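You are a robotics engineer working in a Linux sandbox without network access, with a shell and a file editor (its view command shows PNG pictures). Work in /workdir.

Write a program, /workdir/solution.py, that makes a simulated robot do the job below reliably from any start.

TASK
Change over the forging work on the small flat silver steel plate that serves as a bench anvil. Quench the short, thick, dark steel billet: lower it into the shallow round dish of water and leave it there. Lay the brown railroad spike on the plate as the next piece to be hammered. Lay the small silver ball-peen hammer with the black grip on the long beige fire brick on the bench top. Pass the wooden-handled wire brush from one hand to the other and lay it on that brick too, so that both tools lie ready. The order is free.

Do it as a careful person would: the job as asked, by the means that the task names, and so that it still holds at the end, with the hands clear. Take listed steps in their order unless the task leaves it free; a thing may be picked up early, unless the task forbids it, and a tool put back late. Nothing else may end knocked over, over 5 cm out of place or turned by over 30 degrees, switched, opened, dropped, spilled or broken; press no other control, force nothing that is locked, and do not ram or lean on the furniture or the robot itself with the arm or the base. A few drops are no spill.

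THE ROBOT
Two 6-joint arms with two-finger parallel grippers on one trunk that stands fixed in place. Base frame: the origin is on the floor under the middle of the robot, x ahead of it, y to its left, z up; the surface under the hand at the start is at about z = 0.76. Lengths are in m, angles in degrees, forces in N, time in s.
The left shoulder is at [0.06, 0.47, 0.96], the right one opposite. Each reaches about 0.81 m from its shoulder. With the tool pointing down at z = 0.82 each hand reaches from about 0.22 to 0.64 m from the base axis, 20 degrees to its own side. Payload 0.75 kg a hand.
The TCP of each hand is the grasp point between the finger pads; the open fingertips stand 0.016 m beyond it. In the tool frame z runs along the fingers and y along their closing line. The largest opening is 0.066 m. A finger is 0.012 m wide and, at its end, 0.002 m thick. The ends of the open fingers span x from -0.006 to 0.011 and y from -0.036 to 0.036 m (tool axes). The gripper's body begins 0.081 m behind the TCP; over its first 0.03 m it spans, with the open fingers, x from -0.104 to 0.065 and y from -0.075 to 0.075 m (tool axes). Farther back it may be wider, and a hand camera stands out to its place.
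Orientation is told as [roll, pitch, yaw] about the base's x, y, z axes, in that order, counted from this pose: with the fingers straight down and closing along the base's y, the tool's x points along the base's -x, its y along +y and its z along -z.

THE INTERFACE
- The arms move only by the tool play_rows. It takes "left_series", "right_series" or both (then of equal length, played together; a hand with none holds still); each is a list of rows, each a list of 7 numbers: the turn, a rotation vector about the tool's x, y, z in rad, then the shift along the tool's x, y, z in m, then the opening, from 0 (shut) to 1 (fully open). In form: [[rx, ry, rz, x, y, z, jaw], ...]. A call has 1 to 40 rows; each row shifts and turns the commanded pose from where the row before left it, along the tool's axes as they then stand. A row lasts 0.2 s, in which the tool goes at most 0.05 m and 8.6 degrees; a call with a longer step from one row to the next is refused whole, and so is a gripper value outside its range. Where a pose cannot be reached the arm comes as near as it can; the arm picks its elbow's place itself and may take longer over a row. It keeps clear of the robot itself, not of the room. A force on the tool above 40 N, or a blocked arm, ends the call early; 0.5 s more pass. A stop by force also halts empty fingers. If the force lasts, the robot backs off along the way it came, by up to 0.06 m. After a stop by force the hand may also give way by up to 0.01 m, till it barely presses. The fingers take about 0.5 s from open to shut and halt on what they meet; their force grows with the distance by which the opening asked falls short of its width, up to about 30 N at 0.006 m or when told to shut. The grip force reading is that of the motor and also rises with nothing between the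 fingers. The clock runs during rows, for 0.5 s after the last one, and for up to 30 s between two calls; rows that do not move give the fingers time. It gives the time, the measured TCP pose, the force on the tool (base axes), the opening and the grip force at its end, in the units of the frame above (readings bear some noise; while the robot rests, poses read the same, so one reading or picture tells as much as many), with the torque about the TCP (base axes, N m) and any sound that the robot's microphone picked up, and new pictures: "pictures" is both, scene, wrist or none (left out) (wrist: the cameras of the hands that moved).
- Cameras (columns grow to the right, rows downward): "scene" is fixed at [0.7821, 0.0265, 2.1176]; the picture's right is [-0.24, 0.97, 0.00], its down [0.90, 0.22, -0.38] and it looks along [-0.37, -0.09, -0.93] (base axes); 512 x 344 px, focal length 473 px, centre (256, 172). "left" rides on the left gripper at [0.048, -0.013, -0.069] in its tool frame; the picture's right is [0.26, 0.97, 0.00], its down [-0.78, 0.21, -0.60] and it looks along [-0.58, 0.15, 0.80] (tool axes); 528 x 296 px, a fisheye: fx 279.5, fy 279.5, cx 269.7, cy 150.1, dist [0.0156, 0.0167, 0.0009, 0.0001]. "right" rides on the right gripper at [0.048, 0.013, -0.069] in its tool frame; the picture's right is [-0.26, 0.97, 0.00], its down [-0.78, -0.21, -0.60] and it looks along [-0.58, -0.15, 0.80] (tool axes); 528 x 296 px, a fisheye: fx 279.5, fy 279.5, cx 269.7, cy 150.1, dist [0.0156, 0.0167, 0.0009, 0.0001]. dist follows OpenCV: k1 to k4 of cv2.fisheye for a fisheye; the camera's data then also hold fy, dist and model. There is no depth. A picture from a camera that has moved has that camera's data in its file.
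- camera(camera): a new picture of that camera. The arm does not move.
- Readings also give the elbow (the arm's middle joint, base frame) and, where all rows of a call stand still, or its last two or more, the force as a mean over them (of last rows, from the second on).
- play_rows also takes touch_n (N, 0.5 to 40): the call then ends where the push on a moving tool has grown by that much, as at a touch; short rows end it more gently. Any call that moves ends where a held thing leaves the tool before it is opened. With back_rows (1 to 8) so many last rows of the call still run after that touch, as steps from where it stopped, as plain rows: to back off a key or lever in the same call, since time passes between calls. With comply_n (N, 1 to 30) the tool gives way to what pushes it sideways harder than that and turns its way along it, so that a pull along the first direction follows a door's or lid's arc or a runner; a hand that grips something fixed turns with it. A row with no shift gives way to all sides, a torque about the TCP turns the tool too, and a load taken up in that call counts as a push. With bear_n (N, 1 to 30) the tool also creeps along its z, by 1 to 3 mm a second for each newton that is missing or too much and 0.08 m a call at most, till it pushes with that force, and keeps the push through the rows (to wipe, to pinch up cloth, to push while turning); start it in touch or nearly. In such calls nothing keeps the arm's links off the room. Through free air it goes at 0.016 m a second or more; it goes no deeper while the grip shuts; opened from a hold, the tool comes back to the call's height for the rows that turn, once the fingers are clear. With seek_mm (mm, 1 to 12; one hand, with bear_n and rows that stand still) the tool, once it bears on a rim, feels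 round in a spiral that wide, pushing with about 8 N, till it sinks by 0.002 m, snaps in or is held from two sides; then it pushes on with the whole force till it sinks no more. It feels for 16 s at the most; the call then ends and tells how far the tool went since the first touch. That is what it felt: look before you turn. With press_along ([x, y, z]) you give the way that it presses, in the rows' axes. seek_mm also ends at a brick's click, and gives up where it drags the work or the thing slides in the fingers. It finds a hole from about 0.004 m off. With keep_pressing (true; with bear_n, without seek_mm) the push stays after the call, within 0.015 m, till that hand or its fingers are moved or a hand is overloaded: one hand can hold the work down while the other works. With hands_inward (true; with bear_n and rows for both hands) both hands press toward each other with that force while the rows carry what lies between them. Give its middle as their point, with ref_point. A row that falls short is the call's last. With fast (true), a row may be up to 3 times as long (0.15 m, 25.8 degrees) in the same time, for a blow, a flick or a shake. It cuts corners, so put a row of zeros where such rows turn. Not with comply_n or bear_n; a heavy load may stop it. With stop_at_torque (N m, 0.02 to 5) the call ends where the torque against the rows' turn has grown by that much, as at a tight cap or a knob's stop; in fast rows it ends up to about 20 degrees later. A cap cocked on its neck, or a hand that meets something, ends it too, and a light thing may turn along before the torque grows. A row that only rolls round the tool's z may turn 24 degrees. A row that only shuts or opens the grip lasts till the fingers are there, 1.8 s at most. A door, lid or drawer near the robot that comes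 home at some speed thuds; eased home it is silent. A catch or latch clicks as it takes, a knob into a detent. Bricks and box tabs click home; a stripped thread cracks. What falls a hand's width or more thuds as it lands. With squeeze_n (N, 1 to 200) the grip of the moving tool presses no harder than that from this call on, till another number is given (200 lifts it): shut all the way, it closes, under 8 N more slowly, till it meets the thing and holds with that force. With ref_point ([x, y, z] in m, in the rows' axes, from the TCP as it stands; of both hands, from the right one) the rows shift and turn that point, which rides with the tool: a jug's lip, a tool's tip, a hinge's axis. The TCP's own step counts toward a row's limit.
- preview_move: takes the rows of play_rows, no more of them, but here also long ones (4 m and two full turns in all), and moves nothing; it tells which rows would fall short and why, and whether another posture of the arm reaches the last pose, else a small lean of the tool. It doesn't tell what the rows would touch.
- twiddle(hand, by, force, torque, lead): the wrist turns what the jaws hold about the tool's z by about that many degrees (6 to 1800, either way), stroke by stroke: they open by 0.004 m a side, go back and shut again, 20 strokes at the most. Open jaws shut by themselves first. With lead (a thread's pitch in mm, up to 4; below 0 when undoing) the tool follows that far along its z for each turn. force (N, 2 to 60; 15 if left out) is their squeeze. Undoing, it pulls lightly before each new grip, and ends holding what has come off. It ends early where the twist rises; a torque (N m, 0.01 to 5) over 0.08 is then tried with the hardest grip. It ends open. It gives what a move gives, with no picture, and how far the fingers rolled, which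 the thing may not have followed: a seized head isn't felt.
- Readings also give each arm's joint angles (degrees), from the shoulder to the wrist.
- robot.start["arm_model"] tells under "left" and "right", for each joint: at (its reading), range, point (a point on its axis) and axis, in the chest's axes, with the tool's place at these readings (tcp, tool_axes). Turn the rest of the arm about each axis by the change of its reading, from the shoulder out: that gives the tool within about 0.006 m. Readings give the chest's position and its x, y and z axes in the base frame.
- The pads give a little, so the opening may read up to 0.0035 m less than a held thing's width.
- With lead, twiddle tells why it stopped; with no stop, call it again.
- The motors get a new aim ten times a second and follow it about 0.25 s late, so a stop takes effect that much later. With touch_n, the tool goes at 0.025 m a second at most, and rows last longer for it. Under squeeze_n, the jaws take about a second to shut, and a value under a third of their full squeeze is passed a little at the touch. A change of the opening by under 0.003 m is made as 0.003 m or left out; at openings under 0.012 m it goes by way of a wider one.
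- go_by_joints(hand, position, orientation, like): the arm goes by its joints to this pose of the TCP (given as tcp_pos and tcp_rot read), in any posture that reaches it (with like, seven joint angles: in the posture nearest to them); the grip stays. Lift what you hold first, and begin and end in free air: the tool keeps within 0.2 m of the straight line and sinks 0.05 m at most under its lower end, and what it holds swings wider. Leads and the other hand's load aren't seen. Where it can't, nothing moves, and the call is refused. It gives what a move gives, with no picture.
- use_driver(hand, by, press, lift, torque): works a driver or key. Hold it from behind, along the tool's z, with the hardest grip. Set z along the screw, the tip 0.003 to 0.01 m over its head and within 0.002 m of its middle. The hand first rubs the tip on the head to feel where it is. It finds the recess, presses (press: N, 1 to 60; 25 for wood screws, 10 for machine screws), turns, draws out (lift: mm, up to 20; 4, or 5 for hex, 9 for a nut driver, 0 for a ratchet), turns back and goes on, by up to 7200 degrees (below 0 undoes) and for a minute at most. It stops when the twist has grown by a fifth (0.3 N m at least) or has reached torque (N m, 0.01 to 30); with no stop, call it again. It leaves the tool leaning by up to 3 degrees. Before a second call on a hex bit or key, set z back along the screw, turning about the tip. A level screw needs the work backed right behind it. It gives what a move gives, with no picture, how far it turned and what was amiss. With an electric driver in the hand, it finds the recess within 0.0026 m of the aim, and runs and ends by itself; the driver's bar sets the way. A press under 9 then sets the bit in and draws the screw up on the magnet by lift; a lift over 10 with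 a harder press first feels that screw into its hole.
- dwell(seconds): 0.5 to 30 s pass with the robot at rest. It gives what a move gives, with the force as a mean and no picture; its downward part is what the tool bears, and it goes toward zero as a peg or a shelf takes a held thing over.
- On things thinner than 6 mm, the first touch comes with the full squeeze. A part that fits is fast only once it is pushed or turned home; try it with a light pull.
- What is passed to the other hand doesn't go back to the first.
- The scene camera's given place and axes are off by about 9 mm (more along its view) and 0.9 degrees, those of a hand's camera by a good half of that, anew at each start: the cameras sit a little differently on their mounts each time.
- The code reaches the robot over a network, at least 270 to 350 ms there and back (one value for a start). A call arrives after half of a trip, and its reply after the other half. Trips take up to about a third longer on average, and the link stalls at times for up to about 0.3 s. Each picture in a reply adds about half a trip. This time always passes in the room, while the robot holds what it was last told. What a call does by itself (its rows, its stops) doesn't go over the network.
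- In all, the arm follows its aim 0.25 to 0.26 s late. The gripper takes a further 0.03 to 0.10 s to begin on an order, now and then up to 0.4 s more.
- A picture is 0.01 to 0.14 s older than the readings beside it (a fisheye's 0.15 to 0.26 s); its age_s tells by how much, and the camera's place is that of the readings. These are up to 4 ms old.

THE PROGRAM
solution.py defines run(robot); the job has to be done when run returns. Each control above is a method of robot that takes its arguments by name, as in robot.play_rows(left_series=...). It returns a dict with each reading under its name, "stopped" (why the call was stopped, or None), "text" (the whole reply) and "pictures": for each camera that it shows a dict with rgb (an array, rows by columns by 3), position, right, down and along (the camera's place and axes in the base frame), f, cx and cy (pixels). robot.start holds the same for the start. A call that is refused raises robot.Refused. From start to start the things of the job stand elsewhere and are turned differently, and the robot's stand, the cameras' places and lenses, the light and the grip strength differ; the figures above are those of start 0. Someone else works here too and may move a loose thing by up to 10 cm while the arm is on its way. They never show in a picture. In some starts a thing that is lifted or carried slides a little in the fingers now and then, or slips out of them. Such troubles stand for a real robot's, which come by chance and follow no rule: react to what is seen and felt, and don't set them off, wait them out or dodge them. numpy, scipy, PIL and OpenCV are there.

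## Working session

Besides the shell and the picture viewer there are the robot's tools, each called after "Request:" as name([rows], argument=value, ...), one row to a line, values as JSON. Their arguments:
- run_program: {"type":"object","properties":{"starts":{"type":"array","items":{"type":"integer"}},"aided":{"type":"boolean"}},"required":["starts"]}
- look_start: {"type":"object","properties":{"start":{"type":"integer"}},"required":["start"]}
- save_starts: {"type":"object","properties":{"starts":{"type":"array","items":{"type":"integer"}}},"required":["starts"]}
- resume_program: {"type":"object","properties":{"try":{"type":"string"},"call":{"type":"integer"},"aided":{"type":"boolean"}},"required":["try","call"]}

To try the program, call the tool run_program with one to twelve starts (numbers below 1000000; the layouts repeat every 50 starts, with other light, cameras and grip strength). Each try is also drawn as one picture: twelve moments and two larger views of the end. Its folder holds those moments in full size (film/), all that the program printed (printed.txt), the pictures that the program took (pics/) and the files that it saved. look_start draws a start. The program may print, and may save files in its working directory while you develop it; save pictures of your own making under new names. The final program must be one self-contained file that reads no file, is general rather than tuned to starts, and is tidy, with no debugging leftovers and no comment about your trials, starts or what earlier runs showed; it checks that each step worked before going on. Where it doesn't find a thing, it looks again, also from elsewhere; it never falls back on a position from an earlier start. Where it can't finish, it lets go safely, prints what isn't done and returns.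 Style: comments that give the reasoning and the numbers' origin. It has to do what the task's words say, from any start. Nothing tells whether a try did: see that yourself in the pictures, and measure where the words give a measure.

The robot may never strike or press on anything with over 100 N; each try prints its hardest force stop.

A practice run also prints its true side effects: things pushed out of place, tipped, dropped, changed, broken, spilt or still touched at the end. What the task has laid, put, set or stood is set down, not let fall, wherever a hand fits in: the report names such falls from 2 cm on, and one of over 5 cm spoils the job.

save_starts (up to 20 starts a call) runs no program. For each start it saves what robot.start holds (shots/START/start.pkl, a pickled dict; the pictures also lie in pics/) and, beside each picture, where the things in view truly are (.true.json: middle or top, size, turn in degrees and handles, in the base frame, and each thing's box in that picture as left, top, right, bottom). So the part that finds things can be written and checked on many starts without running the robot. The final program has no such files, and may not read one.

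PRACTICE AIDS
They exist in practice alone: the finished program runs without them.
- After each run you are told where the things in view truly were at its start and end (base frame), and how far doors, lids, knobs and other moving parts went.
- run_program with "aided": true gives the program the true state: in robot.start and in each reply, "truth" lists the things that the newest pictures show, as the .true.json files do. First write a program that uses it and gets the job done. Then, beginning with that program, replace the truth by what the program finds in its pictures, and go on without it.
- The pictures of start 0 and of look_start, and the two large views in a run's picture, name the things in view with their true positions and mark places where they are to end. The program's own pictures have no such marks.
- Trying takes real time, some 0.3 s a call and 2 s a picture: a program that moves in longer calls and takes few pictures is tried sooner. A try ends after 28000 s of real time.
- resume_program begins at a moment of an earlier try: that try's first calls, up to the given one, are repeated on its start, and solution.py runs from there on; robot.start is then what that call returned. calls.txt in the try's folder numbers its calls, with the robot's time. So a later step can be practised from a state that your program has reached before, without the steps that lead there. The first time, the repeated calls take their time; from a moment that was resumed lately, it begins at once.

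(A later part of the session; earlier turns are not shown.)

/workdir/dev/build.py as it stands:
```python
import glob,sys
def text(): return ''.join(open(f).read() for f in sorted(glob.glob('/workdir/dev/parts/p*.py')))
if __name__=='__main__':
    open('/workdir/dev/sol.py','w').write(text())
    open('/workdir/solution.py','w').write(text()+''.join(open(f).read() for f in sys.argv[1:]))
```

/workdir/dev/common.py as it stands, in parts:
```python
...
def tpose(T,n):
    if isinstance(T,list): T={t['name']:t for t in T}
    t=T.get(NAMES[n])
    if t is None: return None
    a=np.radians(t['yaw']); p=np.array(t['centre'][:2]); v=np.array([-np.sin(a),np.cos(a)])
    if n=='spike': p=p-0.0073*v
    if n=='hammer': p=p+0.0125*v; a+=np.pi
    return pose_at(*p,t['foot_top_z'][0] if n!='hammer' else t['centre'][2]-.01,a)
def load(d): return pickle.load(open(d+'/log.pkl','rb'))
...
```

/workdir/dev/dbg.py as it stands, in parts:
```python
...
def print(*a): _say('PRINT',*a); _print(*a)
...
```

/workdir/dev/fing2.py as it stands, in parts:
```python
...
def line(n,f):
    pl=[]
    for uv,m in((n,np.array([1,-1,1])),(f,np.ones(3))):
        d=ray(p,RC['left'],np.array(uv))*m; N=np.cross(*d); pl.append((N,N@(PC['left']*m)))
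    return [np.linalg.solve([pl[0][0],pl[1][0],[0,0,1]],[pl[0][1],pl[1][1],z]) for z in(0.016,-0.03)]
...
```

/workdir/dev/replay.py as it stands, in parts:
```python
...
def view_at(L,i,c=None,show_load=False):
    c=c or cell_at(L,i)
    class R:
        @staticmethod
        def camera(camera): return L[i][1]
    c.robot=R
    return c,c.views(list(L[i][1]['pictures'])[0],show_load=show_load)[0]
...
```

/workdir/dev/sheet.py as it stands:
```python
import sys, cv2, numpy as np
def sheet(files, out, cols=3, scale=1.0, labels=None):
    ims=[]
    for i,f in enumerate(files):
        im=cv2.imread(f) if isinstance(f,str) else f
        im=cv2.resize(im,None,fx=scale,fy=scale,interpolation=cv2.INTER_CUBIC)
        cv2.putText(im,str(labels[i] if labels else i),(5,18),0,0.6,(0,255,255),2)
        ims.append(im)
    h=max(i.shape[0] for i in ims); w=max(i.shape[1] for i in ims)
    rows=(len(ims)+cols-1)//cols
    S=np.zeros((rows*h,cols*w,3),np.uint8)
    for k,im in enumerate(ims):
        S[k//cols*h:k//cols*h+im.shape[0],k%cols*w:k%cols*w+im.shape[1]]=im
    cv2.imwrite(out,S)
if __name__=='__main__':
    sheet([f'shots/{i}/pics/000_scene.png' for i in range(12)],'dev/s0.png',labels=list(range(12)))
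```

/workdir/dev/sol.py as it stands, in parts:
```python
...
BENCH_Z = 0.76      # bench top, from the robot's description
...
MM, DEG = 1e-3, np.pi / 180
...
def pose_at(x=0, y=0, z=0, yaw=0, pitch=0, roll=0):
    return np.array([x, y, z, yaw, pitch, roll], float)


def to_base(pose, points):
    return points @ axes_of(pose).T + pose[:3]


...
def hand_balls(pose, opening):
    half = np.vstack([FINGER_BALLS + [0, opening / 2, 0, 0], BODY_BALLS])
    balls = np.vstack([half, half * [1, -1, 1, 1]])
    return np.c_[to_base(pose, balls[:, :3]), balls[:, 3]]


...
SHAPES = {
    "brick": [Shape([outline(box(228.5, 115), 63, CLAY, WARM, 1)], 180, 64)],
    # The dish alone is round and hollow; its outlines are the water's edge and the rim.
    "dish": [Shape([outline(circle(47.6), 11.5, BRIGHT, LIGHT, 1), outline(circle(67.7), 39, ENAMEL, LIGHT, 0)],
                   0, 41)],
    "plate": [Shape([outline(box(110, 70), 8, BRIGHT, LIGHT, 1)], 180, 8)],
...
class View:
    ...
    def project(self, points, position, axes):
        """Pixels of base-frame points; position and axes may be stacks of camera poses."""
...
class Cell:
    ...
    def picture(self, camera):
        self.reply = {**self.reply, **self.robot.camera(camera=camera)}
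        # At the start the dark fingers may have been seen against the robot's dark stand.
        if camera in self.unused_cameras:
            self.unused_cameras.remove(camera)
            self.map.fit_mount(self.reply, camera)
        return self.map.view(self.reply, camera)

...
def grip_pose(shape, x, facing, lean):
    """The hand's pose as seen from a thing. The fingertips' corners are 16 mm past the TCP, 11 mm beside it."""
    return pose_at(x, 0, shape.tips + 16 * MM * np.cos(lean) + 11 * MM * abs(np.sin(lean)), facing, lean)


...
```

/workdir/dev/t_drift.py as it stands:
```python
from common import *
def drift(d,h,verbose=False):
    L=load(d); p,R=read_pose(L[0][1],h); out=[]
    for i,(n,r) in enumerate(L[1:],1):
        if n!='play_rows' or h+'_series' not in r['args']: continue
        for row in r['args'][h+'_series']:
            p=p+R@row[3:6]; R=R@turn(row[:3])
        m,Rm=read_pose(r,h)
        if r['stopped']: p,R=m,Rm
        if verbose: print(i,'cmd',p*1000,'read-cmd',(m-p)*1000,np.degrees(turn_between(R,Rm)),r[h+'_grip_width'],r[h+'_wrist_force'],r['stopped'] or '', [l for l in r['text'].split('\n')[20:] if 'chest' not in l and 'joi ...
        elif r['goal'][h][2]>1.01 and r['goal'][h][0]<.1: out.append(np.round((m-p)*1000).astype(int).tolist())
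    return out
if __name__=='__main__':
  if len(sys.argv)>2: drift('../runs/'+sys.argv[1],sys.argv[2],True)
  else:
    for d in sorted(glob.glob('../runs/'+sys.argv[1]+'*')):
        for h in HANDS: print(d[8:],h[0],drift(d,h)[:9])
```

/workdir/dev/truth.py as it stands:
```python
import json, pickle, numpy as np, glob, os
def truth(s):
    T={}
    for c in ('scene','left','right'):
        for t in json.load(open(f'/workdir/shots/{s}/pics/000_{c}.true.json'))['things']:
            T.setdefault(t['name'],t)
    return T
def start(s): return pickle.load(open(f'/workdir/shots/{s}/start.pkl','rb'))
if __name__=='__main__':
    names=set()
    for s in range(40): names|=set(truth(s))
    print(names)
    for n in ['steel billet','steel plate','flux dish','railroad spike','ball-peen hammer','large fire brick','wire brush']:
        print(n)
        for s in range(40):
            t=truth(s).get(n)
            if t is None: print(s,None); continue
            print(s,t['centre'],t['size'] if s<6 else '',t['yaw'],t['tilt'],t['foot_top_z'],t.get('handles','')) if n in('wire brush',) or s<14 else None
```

```bash
cd /workdir/dev; cat t_plan.py; python3 - <<'E'
from common import *
for s in range(40):
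    T=truth(s); b=tpose(T,'brush'); k=tpose(T,'brick'); h=tpose(T,'hammer')
    print(s,'brush',None if b is None else np.round(np.r_[b[:2]*1000,b[3]/DEG]),'brick',np.round(np.r_[k[:2]*1000,k[3]/DEG]),end=' || ' if s%2==0 else '\n')
# hand to hand clearance
sh=SHAPES['brush'][0]
def apart(a,b):
    A=hand_balls(grip_pose(sh,a[0]*MM,a[1],a[2]*DEG),.057);B=hand_balls(grip_pose(sh,b[0]*MM,b[1],b[2]*DEG),.057)
    return (np.linalg.norm(A[:,None,:3]-B[:,:3],axis=-1)-A[:,3:]-B[:,3]).min()*1000
for a,b in (((5,0,35),(100,np.pi,35)),((5,0,35),(75,np.pi,47)),((5,0,42),(77,np.pi,42)),((5,0,30),(80,np.pi,50)),((5,0,25),(80,np.pi,55)),((5,np.pi,-30),(75,np.pi,35)),((5,np.pi,-30),(75,0,-30)),((5,np.pi,-20),(75,np.pi,40)),((5,np.pi,-10),(80,np.pi,45))): print(a,b,round(apart(a,b)))
E
```

```text
from common import *
class R: pass
def job(s):
    r=R(); r.start=start(s); j=Job(r); T=truth(s)
    for n in SHAPES: j.map.put(n,SHAPES[n][0],tpose(T,n),LEVEL)
    rep=dict(r.start)
    for a in j.cell.arms:
        q=np.zeros(7); q[a.chain.joints]=np.degrees(a.solve(a.rest_pose)); rep[a.hand+'_joint angles']=q
    j.cell.reply=rep
    return j
LEVEL=LEVEL
def f(P): return '['+' '.join(f'{v:.0f}' for v in np.r_[P[:3]*1000,np.degrees(P[3:])])+']'
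if __name__=='__main__':
  for s in map(int,sys.argv[1:]) if sys.argv[1:] else range(40):
    j=job(s); line=f'{s:2d}'; t0=time.time()
    for n in GOALS:
        sh=SHAPES[n][0]; places=j.plan.goal_places(n,sh)
        c,a,g,room=j.plan.best_pass(j.left,j.right) if n=='brush' else j.plan.best_pick(n,j.cell.arms,places)
        if c==np.inf: line+=f' | {n} INF'; continue
        line+=f' | {c:4.1f} {a.hand[0]} u{g[0]*1000:.0f} l{np.degrees(g[4]):.0f} r{room*1000:.0f}'
        if n=='brush': a=j.right; x,fc=max(PASS_GRIPS,key=lambda o:abs(o[0]-g[0])); g=grip_pose(sh,x,fc,PASS_LEAN)
        p=j.plan.best_place(a,Load(n,sh,g),j.map[n],places)[1]; rel=relative(j.map[GOALS[n]],p)
        line+=f' e{np.degrees(a.solve(compose(p,g))[2]):.0f} '+(f'v{rel[1]*1000:.0f} s{np.degrees(wrap(rel[3],np.pi)):.0f}' if GOALS[n]=='brick' else '')+f' t{np.degrees(np.abs(rel[4:]).max()):.0f}'
        j.map.put(n,sh,pose_at(*p[:2],BENCH_Z+FLOORS[GOALS[n]],p[3]),LEVEL)
    print(line,round(time.time()-t0),flush=True)
0 brush [293. 181.  96.] brick [ 500. -327. -124.] || 1 brush [270. 150. -90.] brick [ 535. -214.  106.]
2 brush [270. 100. -90.] brick [ 550. -313.  -21.] || 3 brush [270. 200. -90.] brick [ 520. -283.  -66.]
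4 brush [310. 145.  84.] brick [ 576. -252.   -9.] || 5 brush [286. 101. -81.] brick [ 585. -213.  -72.]
6 brush [270. 200. -90.] brick [ 545. -207.  141.] || 7 brush [330. 258. -83.] brick [ 490. -297. -112.]
8 brush [270. 150. -90.] brick [ 567. -274.  -94.] || 9 brush [287. 119. -91.] brick [ 536. -290. -169.]
10 brush [260.  64. -92.] brick [ 508. -280.  126.] || 11 brush [264. 117. -91.] brick [ 519. -263.  -30.]
12 brush [316. 307. -40.] brick [ 568. -246.  -92.] || 13 brush [270. 100. -90.] brick [ 496. -296. -117.]
14 brush [361. 241.  57.] brick [ 553. -191.  -87.] || 15 brush [270.  50. -90.] brick [ 585. -290. -110.]
16 brush [249. 102. -89.] brick [ 544. -322.  -79.] || 17 brush [265. 183.  84.] brick [ 514. -314.    9.]
18 brush [283. 282.  63.] brick [ 472. -244.  -71.] || 19 brush [270. 100. -90.] brick [ 567. -216.   80.]
20 brush [270. 150. -90.] brick [ 518. -287.  -58.] || 21 brush [270. 150. -90.] brick [ 543. -232.  -71.]
22 brush [288. 214.  76.] brick [ 528. -285.  -41.] || 23 brush [313.  82. -87.] brick [ 595. -303.   35.]
24 brush [299. 271.  90.] brick [ 521. -277. -147.] || 25 brush [254. 222. -92.] brick [ 558. -231.  -38.]
26 brush [305. 164. -80.] brick [ 446. -362.  -89.] || 27 brush [307. 140. 100.] brick [ 546. -178.  -16.]
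28 brush [314. 193. -88.] brick [ 511. -333.  116.] || 29 brush [303. 178. 123.] brick [ 558. -284.  -13.]
30 brush [267. 150.  89.] brick [ 488. -289.  128.] || 31 brush [258.  53.  90.] brick [ 504. -336. -152.]
32 brush [ 284.  288. -116.] brick [ 511. -283.  103.] || 33 brush [249. 192.  88.] brick [ 513. -270.   84.]
34 brush [250. 186.  84.] brick [ 554. -260.  137.] || 35 brush [263. 232. 102.] brick [ 545. -295.  -52.]
36 brush [268. 101. -89.] brick [ 492. -288. -132.] || 37 brush [313.  69.  78.] brick [ 588. -251.  -19.]
38 brush [254. 272.  85.] brick [ 453. -281.   81.] || 39 brush [319. 183.  86.] brick [ 517. -190.  178.]
(5, 0, 35) (100, 3.141592653589793, 35) 11
(5, 0, 35) (75, 3.141592653589793, 47) 16
(5, 0, 42) (77, 3.141592653589793, 42) 23
(5, 0, 30) (80, 3.141592653589793, 50) 16
(5, 0, 25) (80, 3.141592653589793, 55) 16
(5, 3.141592653589793, -30) (75, 3.141592653589793, 35) 27
(5, 3.141592653589793, -30) (75, 0, -30) 28
(5, 3.141592653589793, -20) (75, 3.141592653589793, 40) 27
(5, 3.141592653589793, -10) (80, 3.141592653589793, 45) 33
```

```bash
cd /workdir; sed -n 34,75p runs/016_start62/trace.txt | cut -c1-170; cd dev; python3 t_drift.py 016_start62 left | sed -n 36,62p | cut -c1-200; python3 - <<'E'
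from common import *
L=load('../runs/016_start62')
for i in range(54,80):
    n,r=L[i]
    print(i,n,r.get('left_joint angles'),list(r['pictures']))
E
```

```text
 53 t116 > survey
 54 t0   search brush (scene) True shape0 [324 338 760 -40 0 0] last 0.13
 54 t0 > transfer brush
 54 t0   best_pass left right -> (inf,left,[5 0 37 0 35 0],0.005)
 54 t0   best_pick brush (left,right) <257> -> (0.0347,left,[37 0 36 0 10 0],0.009)
 60 t0   still brush (left) False found 0.05 rival 0.07 share 0.43 [321 336 760 -40 0 -0] [322 353 760 -47 0 -0]
 63 t137 > survey
 64 t0   best_pass left right -> (inf,left,[5 0 37 0 35 0],0.005)
 64 t0   best_pick brush (left,right) <258> -> (0.035,left,[37 0 36 0 10 0],0.009)
 69 t148 > grasp left brush [37 0 36 0 10 0]
 71 t152 STOP stopped in row 2 (left hand): the force on the tool passed its limit at 41 N (the readings are from after the stop); the commanded pose is now the measured 
 72 t153 STOP stopped in row 4 (left hand): the force on the tool passed its limit at 40 N (the readings are from after the stop); the commanded pose is now the measured 
 73 t155 STOP stopped in row 4 (left hand): the force on the tool passed its limit at 42 N (the readings are from after the stop); the commanded pose is now the measured 
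 74 t157 STOP stopped in row 5 (left hand): the force on the tool passed its limit at 40 N (the readings are from after the stop); the commanded pose is now the measured 
 74 t157 PRINT Trouble: the left hand is held up.
 77 t164 > survey
 78 t0 > transfer brush
 78 t0   best_pass left right -> (inf,left,[5 0 37 0 35 0],0.005)
 78 t0   best_pick brush (left,right) <257> -> (0.0351,left,[37 0 36 0 10 0],0.009)
 86 t0   still brush (left) False found 0.05 rival 0.07 share 0.43 [320 328 760 -41 -0 -0] [376 280 760 -41 -0 -0]
 88 t184 > survey
 89 t0   best_pass left right -> (inf,left,[5 0 37 0 35 0],0.005)
 89 t0   best_pick brush (left,right) <257> -> (0.0341,left,[37 0 36 0 10 0],0.009)
 94 t196 > grasp left brush [37 0 36 0 10 0]
 96 t200 STOP stopped in row 3 (left hand): the force on the tool passed its limit at 40 N (the readings are from after the stop); the commanded pose is now the measured 
 97 t201 STOP stopped in row 4 (left hand): the force on the tool passed its limit at 40 N (the readings are from after the stop); the commanded pose is now the measured 
 98 t203 STOP stopped in row 5 (left hand): the force on the tool passed its limit at 40 N (the readings are from after the stop); the commanded pose is now the measured 
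 99 t205 STOP stopped in row 5 (left hand): the force on the tool passed its limit at 40 N (the readings are from after the stop); the commanded pose is now the measured 
 99 t205 PRINT Trouble: the left hand is held up.
102 t212 > survey
103 t0 > transfer brush
103 t0   best_pass left right -> (inf,left,[5 0 37 0 35 0],0.005)
103 t0   best_pick brush (left,right) <257> -> (0.0332,left,[37 0 36 0 10 0],0.009)
111 t0   still brush (left) False found 0.06 rival 0.07 share 0.43 [315 320 760 -42 -0 -0] [315 338 760 -49 -0 -0]
113 t232 > survey
114 t0   best_pass left right -> (inf,left,[5 0 37 0 35 0],0.005)
114 t0   best_pick brush (left,right) <257> -> (0.0327,left,[37 0 36 0 10 0],0.009)
116 t0   still brush (left) True found 0.17 rival 0.17 share 0.70 [312 320 760 -42 -0 -0] [326 314 760 -44 -0 -0]
119 t243 > grasp left brush [37 0 36 0 10 0]
121 t247 STOP stopped in row 3 (left hand): the force on the tool passed its limit at 40 N (the readings are from after the stop); the commanded pose is now the measured 
122 t248 STOP stopped in row 4 (left hand): the force on the tool passed its limit at 40 N (the readings are from after the stop); the commanded pose is now the measured 
123 t250 STOP stopped in row 4 (left hand): the force on the tool passed its limit at 40 N (the readings are from after the stop); the commanded pose is now the measured 
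77 cmd [  89.8  221.3 1000.8] read-cmd [ 1.   2.4 -7.6] [ 1.6 -0.5  0.1] 0.0661 [1.3, -0.5, -10.1]  ['stops so far: 4, the hardest at 42 N']
79 cmd [286.4 375.9 936.3] read-cmd [ 1.7 -1.1  2. ] [-0.5 -0.6  0.1] 0.0661 [1.1, -1.1, 6.8]  ['stops so far: 4, the hardest at 42 N']
81 cmd [343.  301.7 821. ] read-cmd [-2.   1.8  0.5] [0.1 0.2 0. ] 0.0481 [-9.8, 6.1, 3.2]  ['stops so far: 4, the hardest at 42 N']
82 cmd [343.  301.2 805.6] read-cmd [ 2.1 -0.3  3.7] [-0.3 -0.4  0.3] 0.0481 [1.0, -0.4, 6.3]  ['stops so far: 4, the hardest at 42 N']
83 cmd [346.3 298.2 815.6] read-cmd [-2.4  2.4 -6.5] [0.5 0.9 0.3] 0.0481 [2.7, 0.4, -9.7]  ['stops so far: 4, the hardest at 42 N']
84 cmd [350.6 295.6 825.1] read-cmd [-4.1  3.5 -8.7] [1.  1.5 0.3] 0.0481 [-0.7, 0.6, -9.9]  ['stops so far: 4, the hardest at 42 N']
85 cmd [352.4 294.9 827.5] read-cmd [-3.9  2.2 -7.9] [0.7 1.3 0.1] 0.0481 [2.5, -3.1, -7.4]  ['stops so far: 4, the hardest at 42 N']
87 cmd [352.4 295.3 843. ] read-cmd [-5.3  2.4 -9.9] [ 0.6  1.4 -0.1] 0.0481 [-2.0, 0.0, -10.1]  ['stops so far: 4, the hardest at 42 N']
88 cmd [  99.1  214.7 1022.8] read-cmd [ 0.3  0.8 -7.4] [ 1.5 -0.2  0.1] 0.0661 [1.3, -0.1, -9.6]  ['stops so far: 4, the hardest at 42 N']
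90 cmd [293.7 368.8 958.3] read-cmd [-1.1 -1.7  4.2] [-0.3 -0.8  0. ] 0.0661 [0.5, 0.1, 6.6]  ['stops so far: 4, the hardest at 42 N']
92 cmd [351.4 294.6 842.8] read-cmd [-1.   3.7  0.6] [-0.1  0.2  0.2] 0.0481 [-9.4, 5.5, 3.2]  ['stops so far: 4, the hardest at 42 N']
93 cmd [351.4 294.1 827.4] read-cmd [3.1 0.7 4.2] [-0.4 -0.5  0.2] 0.0481 [3.1, 0.0, 6.3]  ['stops so far: 4, the hardest at 42 N']
94 cmd [343.5 297.1 814.3] read-cmd [ 3.7 -0.5  4.4] [-0.5 -0.5  0.2] 0.0481 [2.5, -0.9, 5.4]  ['stops so far: 4, the hardest at 42 N']
95 cmd [343.6 296.2 787.4] read-cmd [ 6.3 -2.9 14.4] [-0.9 -1.6  0.4] 0.0481 [-5.9, 5.5, 30.5]  ['stops so far: 4, the hardest at 42 N']
96 cmd [351.7 292.1 802.1] read-cmd [0. 0. 0.] [0. 0. 0.] 0.0481 [-1.1, 0.7, 1.7] stopped in row 3 (left hand): the force on the tool passed its limit at 40 N (the readings are from after the stop); t
97 cmd [352.2 291.8 802.1] read-cmd [0. 0. 0.] [0. 0. 0.] 0.0481 [-1.7, 2.6, 4.2] stopped in row 4 (left hand): the force on the tool passed its limit at 40 N (the readings are from after the stop); t
98 cmd [353.  291.1 801.9] read-cmd [0. 0. 0.] [0. 0. 0.] 0.0481 [-2.8, 1.1, 4.6] stopped in row 5 (left hand): the force on the tool passed its limit at 40 N (the readings are from after the stop); t
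99 cmd [353.3 291.  801.9] read-cmd [0. 0. 0.] [0. 0. 0.] 0.0481 [-1.5, 2.4, 4.8] stopped in row 5 (left hand): the force on the tool passed its limit at 40 N (the readings are from after the stop); t
100 cmd [353.3 291.  801.9] read-cmd [ 0.5 -0.4  0.7] [-0.3 -0.1  0.1] 0.0661 [1.3, -1.0, 2.4]  ['stops so far: 8, the hardest at 42 N']
101 cmd [346.2 296.3 847.6] read-cmd [-5.7  2.5 -8.3] [ 0.3  1.1 -0.2] 0.0661 [-1.0, 0.2, -10.1]  ['stops so far: 8, the hardest at 42 N']
102 cmd [  87.7  221.1 1000.1] read-cmd [ 0.2  3.8 -5.8] [ 1.4 -0.7 -0. ] 0.0661 [-0.2, -0.5, -9.0]  ['stops so far: 8, the hardest at 42 N']
104 cmd [280.1 368.2 935.6] read-cmd [ 1.5 -0.8  4.1] [-0.5 -0.9 -0. ] 0.0661 [0.5, -2.0, 6.8]  ['stops so far: 8, the hardest at 42 N']
106 cmd [336.3 293.5 820.1] read-cmd [-3.2  2.4  1.3] [ 0.1  0.2 -0. ] 0.0481 [-9.9, 5.8, 3.2]  ['stops so far: 8, the hardest at 42 N']
107 cmd [336.3 293.  804.6] read-cmd [ 0.2 -0.5  3.7] [-0.1 -0.5  0. ] 0.0481 [-0.5, 1.6, 6.4]  ['stops so far: 8, the hardest at 42 N']
108 cmd [343.1 290.1 815. ] read-cmd [-5.7  1.8 -5.5] [ 0.7  0.9 -0.2] 0.0481 [0.0, 0.6, -5.3]  ['stops so far: 8, the hardest at 42 N']
109 cmd [349.7 287.8 824.6] read-cmd [-7.2  3.  -8.2] [ 0.8  1.3 -0.1] 0.0481 [-2.2, 0.3, -9.1]  ['stops so far: 8, the hardest at 42 N']
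110 cmd [350.4 286.6 827.5] read-cmd [-5.7  3.3 -8.4] [ 0.8  1.2 -0.1] 0.0481 [0.9, -0.4, -8.7]  ['stops so far: 8, the hardest at 42 N']
54 camera None ['scene']
55 play_rows [22.7, -17.7, 0.0, 129.6, -2.3, 66.6, -20.0] []
56 camera None ['left']
57 play_rows [28.2, 5.7, 0.0, 131.6, 1.9, 32.3, -17.5] []
58 play_rows [28.6, 8.1, 0.0, 131.6, 2.0, 29.2, -17.5] []
59 play_rows [28.6, 8.9, 0.0, 132.1, 2.0, 27.9, -17.8] []
60 camera None ['left']
61 play_rows [28.6, 8.0, 0.0, 132.1, 1.4, 30.9, -17.4] []
62 play_rows [28.7, 6.4, 0.0, 131.1, 1.4, 31.9, -17.1] []
63 play_rows [84.1, -19.5, 0.0, 119.0, -4.2, 79.9, 1.4] []
64 camera None ['scene']
65 play_rows [22.9, -18.5, 0.0, 128.4, -2.3, 66.9, -19.8] []
66 camera None ['left']
67 play_rows [28.8, 5.2, 0.0, 130.5, 1.3, 32.0, -17.1] []
68 play_rows [28.8, 7.6, 0.0, 130.7, 1.4, 29.0, -17.1] []
69 play_rows [28.9, 8.8, 0.0, 132.0, 2.0, 28.1, -17.5] []
70 play_rows [28.8, 11.9, 0.0, 132.6, 3.1, 23.6, -19.0] []
71 play_rows [28.9, 11.9, 0.0, 132.5, 2.8, 23.3, -18.6] []
72 play_rows [28.9, 12.0, 0.0, 132.5, 2.7, 22.9, -18.4] []
73 play_rows [28.9, 12.0, 0.0, 132.5, 2.7, 22.7, -18.4] []
74 play_rows [29.0, 12.0, 0.0, 132.5, 2.6, 22.5, -18.3] []
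75 play_rows [28.9, 12.0, 0.0, 132.5, 2.7, 22.3, -18.1] []
76 play_rows [29.0, 5.1, 0.0, 131.1, 1.4, 33.9, -17.1] []
77 play_rows [84.3, -18.5, 0.0, 122.1, -1.8, 77.9, 1.5] []
78 camera None ['scene']
79 play_rows [24.5, -16.1, 0.0, 131.1, -2.5, 64.8, -19.6] []
```

```bash
cd /workdir/dev; cat > t_ortho.py <<'E'
from replay import *
def ortho(v,P,z,ext=(170,60),s=3):
    x,y=np.meshgrid(np.arange(-ext[0],ext[0],1/s),np.arange(ext[1],-ext[1],-1/s))
    pts=to_base(P,np.dstack([x,y,np.full_like(x,z)])*MM)
    px=v.project(pts,v.position,v.axes).astype(np.float32)
    im=cv2.remap(v.picture['rgb'][...,::-1].copy(),px,None,cv2.INTER_CUBIC)
    for a in range(-160,161,20):
        cv2.line(im,(int((a+ext[0])*s),0),(int((a+ext[0])*s),8 if a else 20),(0,255,255))
    for b in range(-50,51,10):
        cv2.line(im,(0,int((ext[1]-b)*s)),(8 if b else 20,int((ext[1]-b)*s)),(0,255,255))
    return im
if __name__=='__main__':
    L=load('../runs/016_start62'); ims=[]
    for i in (54,56,66,80,91):
        c,v=view_at(L,i); t=[x for x in L[i][1]['truth'] if x['name']=='wire brush'][0]; print(t, (c.map['plate'][:2]-tpose(L[54][1]['truth'],'plate')[:2])*1000)
        P=pose_at(*t['centre'][:2],BENCH_Z,t['yaw']*DEG); P[:2]+=c.map['plate'][:2]-tpose(L[54][1]['truth'],'plate')[:2]
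        ims.append(ortho(v,P,25,(170,45)))
    cv2.imwrite('a.png',np.vstack(ims))
E
python3 t_ortho.py
```

```text
{'name': 'wire brush', 'centre': [0.312, 0.328, 0.774], 'size': [0.266, 0.03, 0.04], 'yaw': -42.0, 'tilt': 83, 'foot_top_z': [0.757, 0.792], 'handles': [[0.264, 0.388, 0.776]]} [-1.5  0.3]
{'name': 'wire brush', 'centre': [0.312, 0.328, 0.774], 'size': [0.266, 0.03, 0.04], 'yaw': -42.0, 'tilt': 83, 'foot_top_z': [0.757, 0.792], 'handles': [[0.264, 0.388, 0.776]]} [-1.5  1. ]
{'name': 'wire brush', 'centre': [0.312, 0.328, 0.774], 'size': [0.266, 0.03, 0.04], 'yaw': -42.0, 'tilt': 83, 'foot_top_z': [0.757, 0.792], 'handles': [[0.264, 0.388, 0.776]]} [-1.5  1. ]
{'name': 'wire brush', 'centre': [0.308, 0.322, 0.774], 'size': [0.266, 0.03, 0.04], 'yaw': -44.0, 'tilt': 83, 'foot_top_z': [0.757, 0.792], 'handles': [[0.262, 0.383, 0.776]]} [-1.6  0.6]
{'name': 'wire brush', 'centre': [0.308, 0.322, 0.774], 'size': [0.266, 0.03, 0.04], 'yaw': -44.0, 'tilt': 83, 'foot_top_z': [0.757, 0.792], 'handles': [[0.262, 0.383, 0.776]]} [-1.6  0.6]
```

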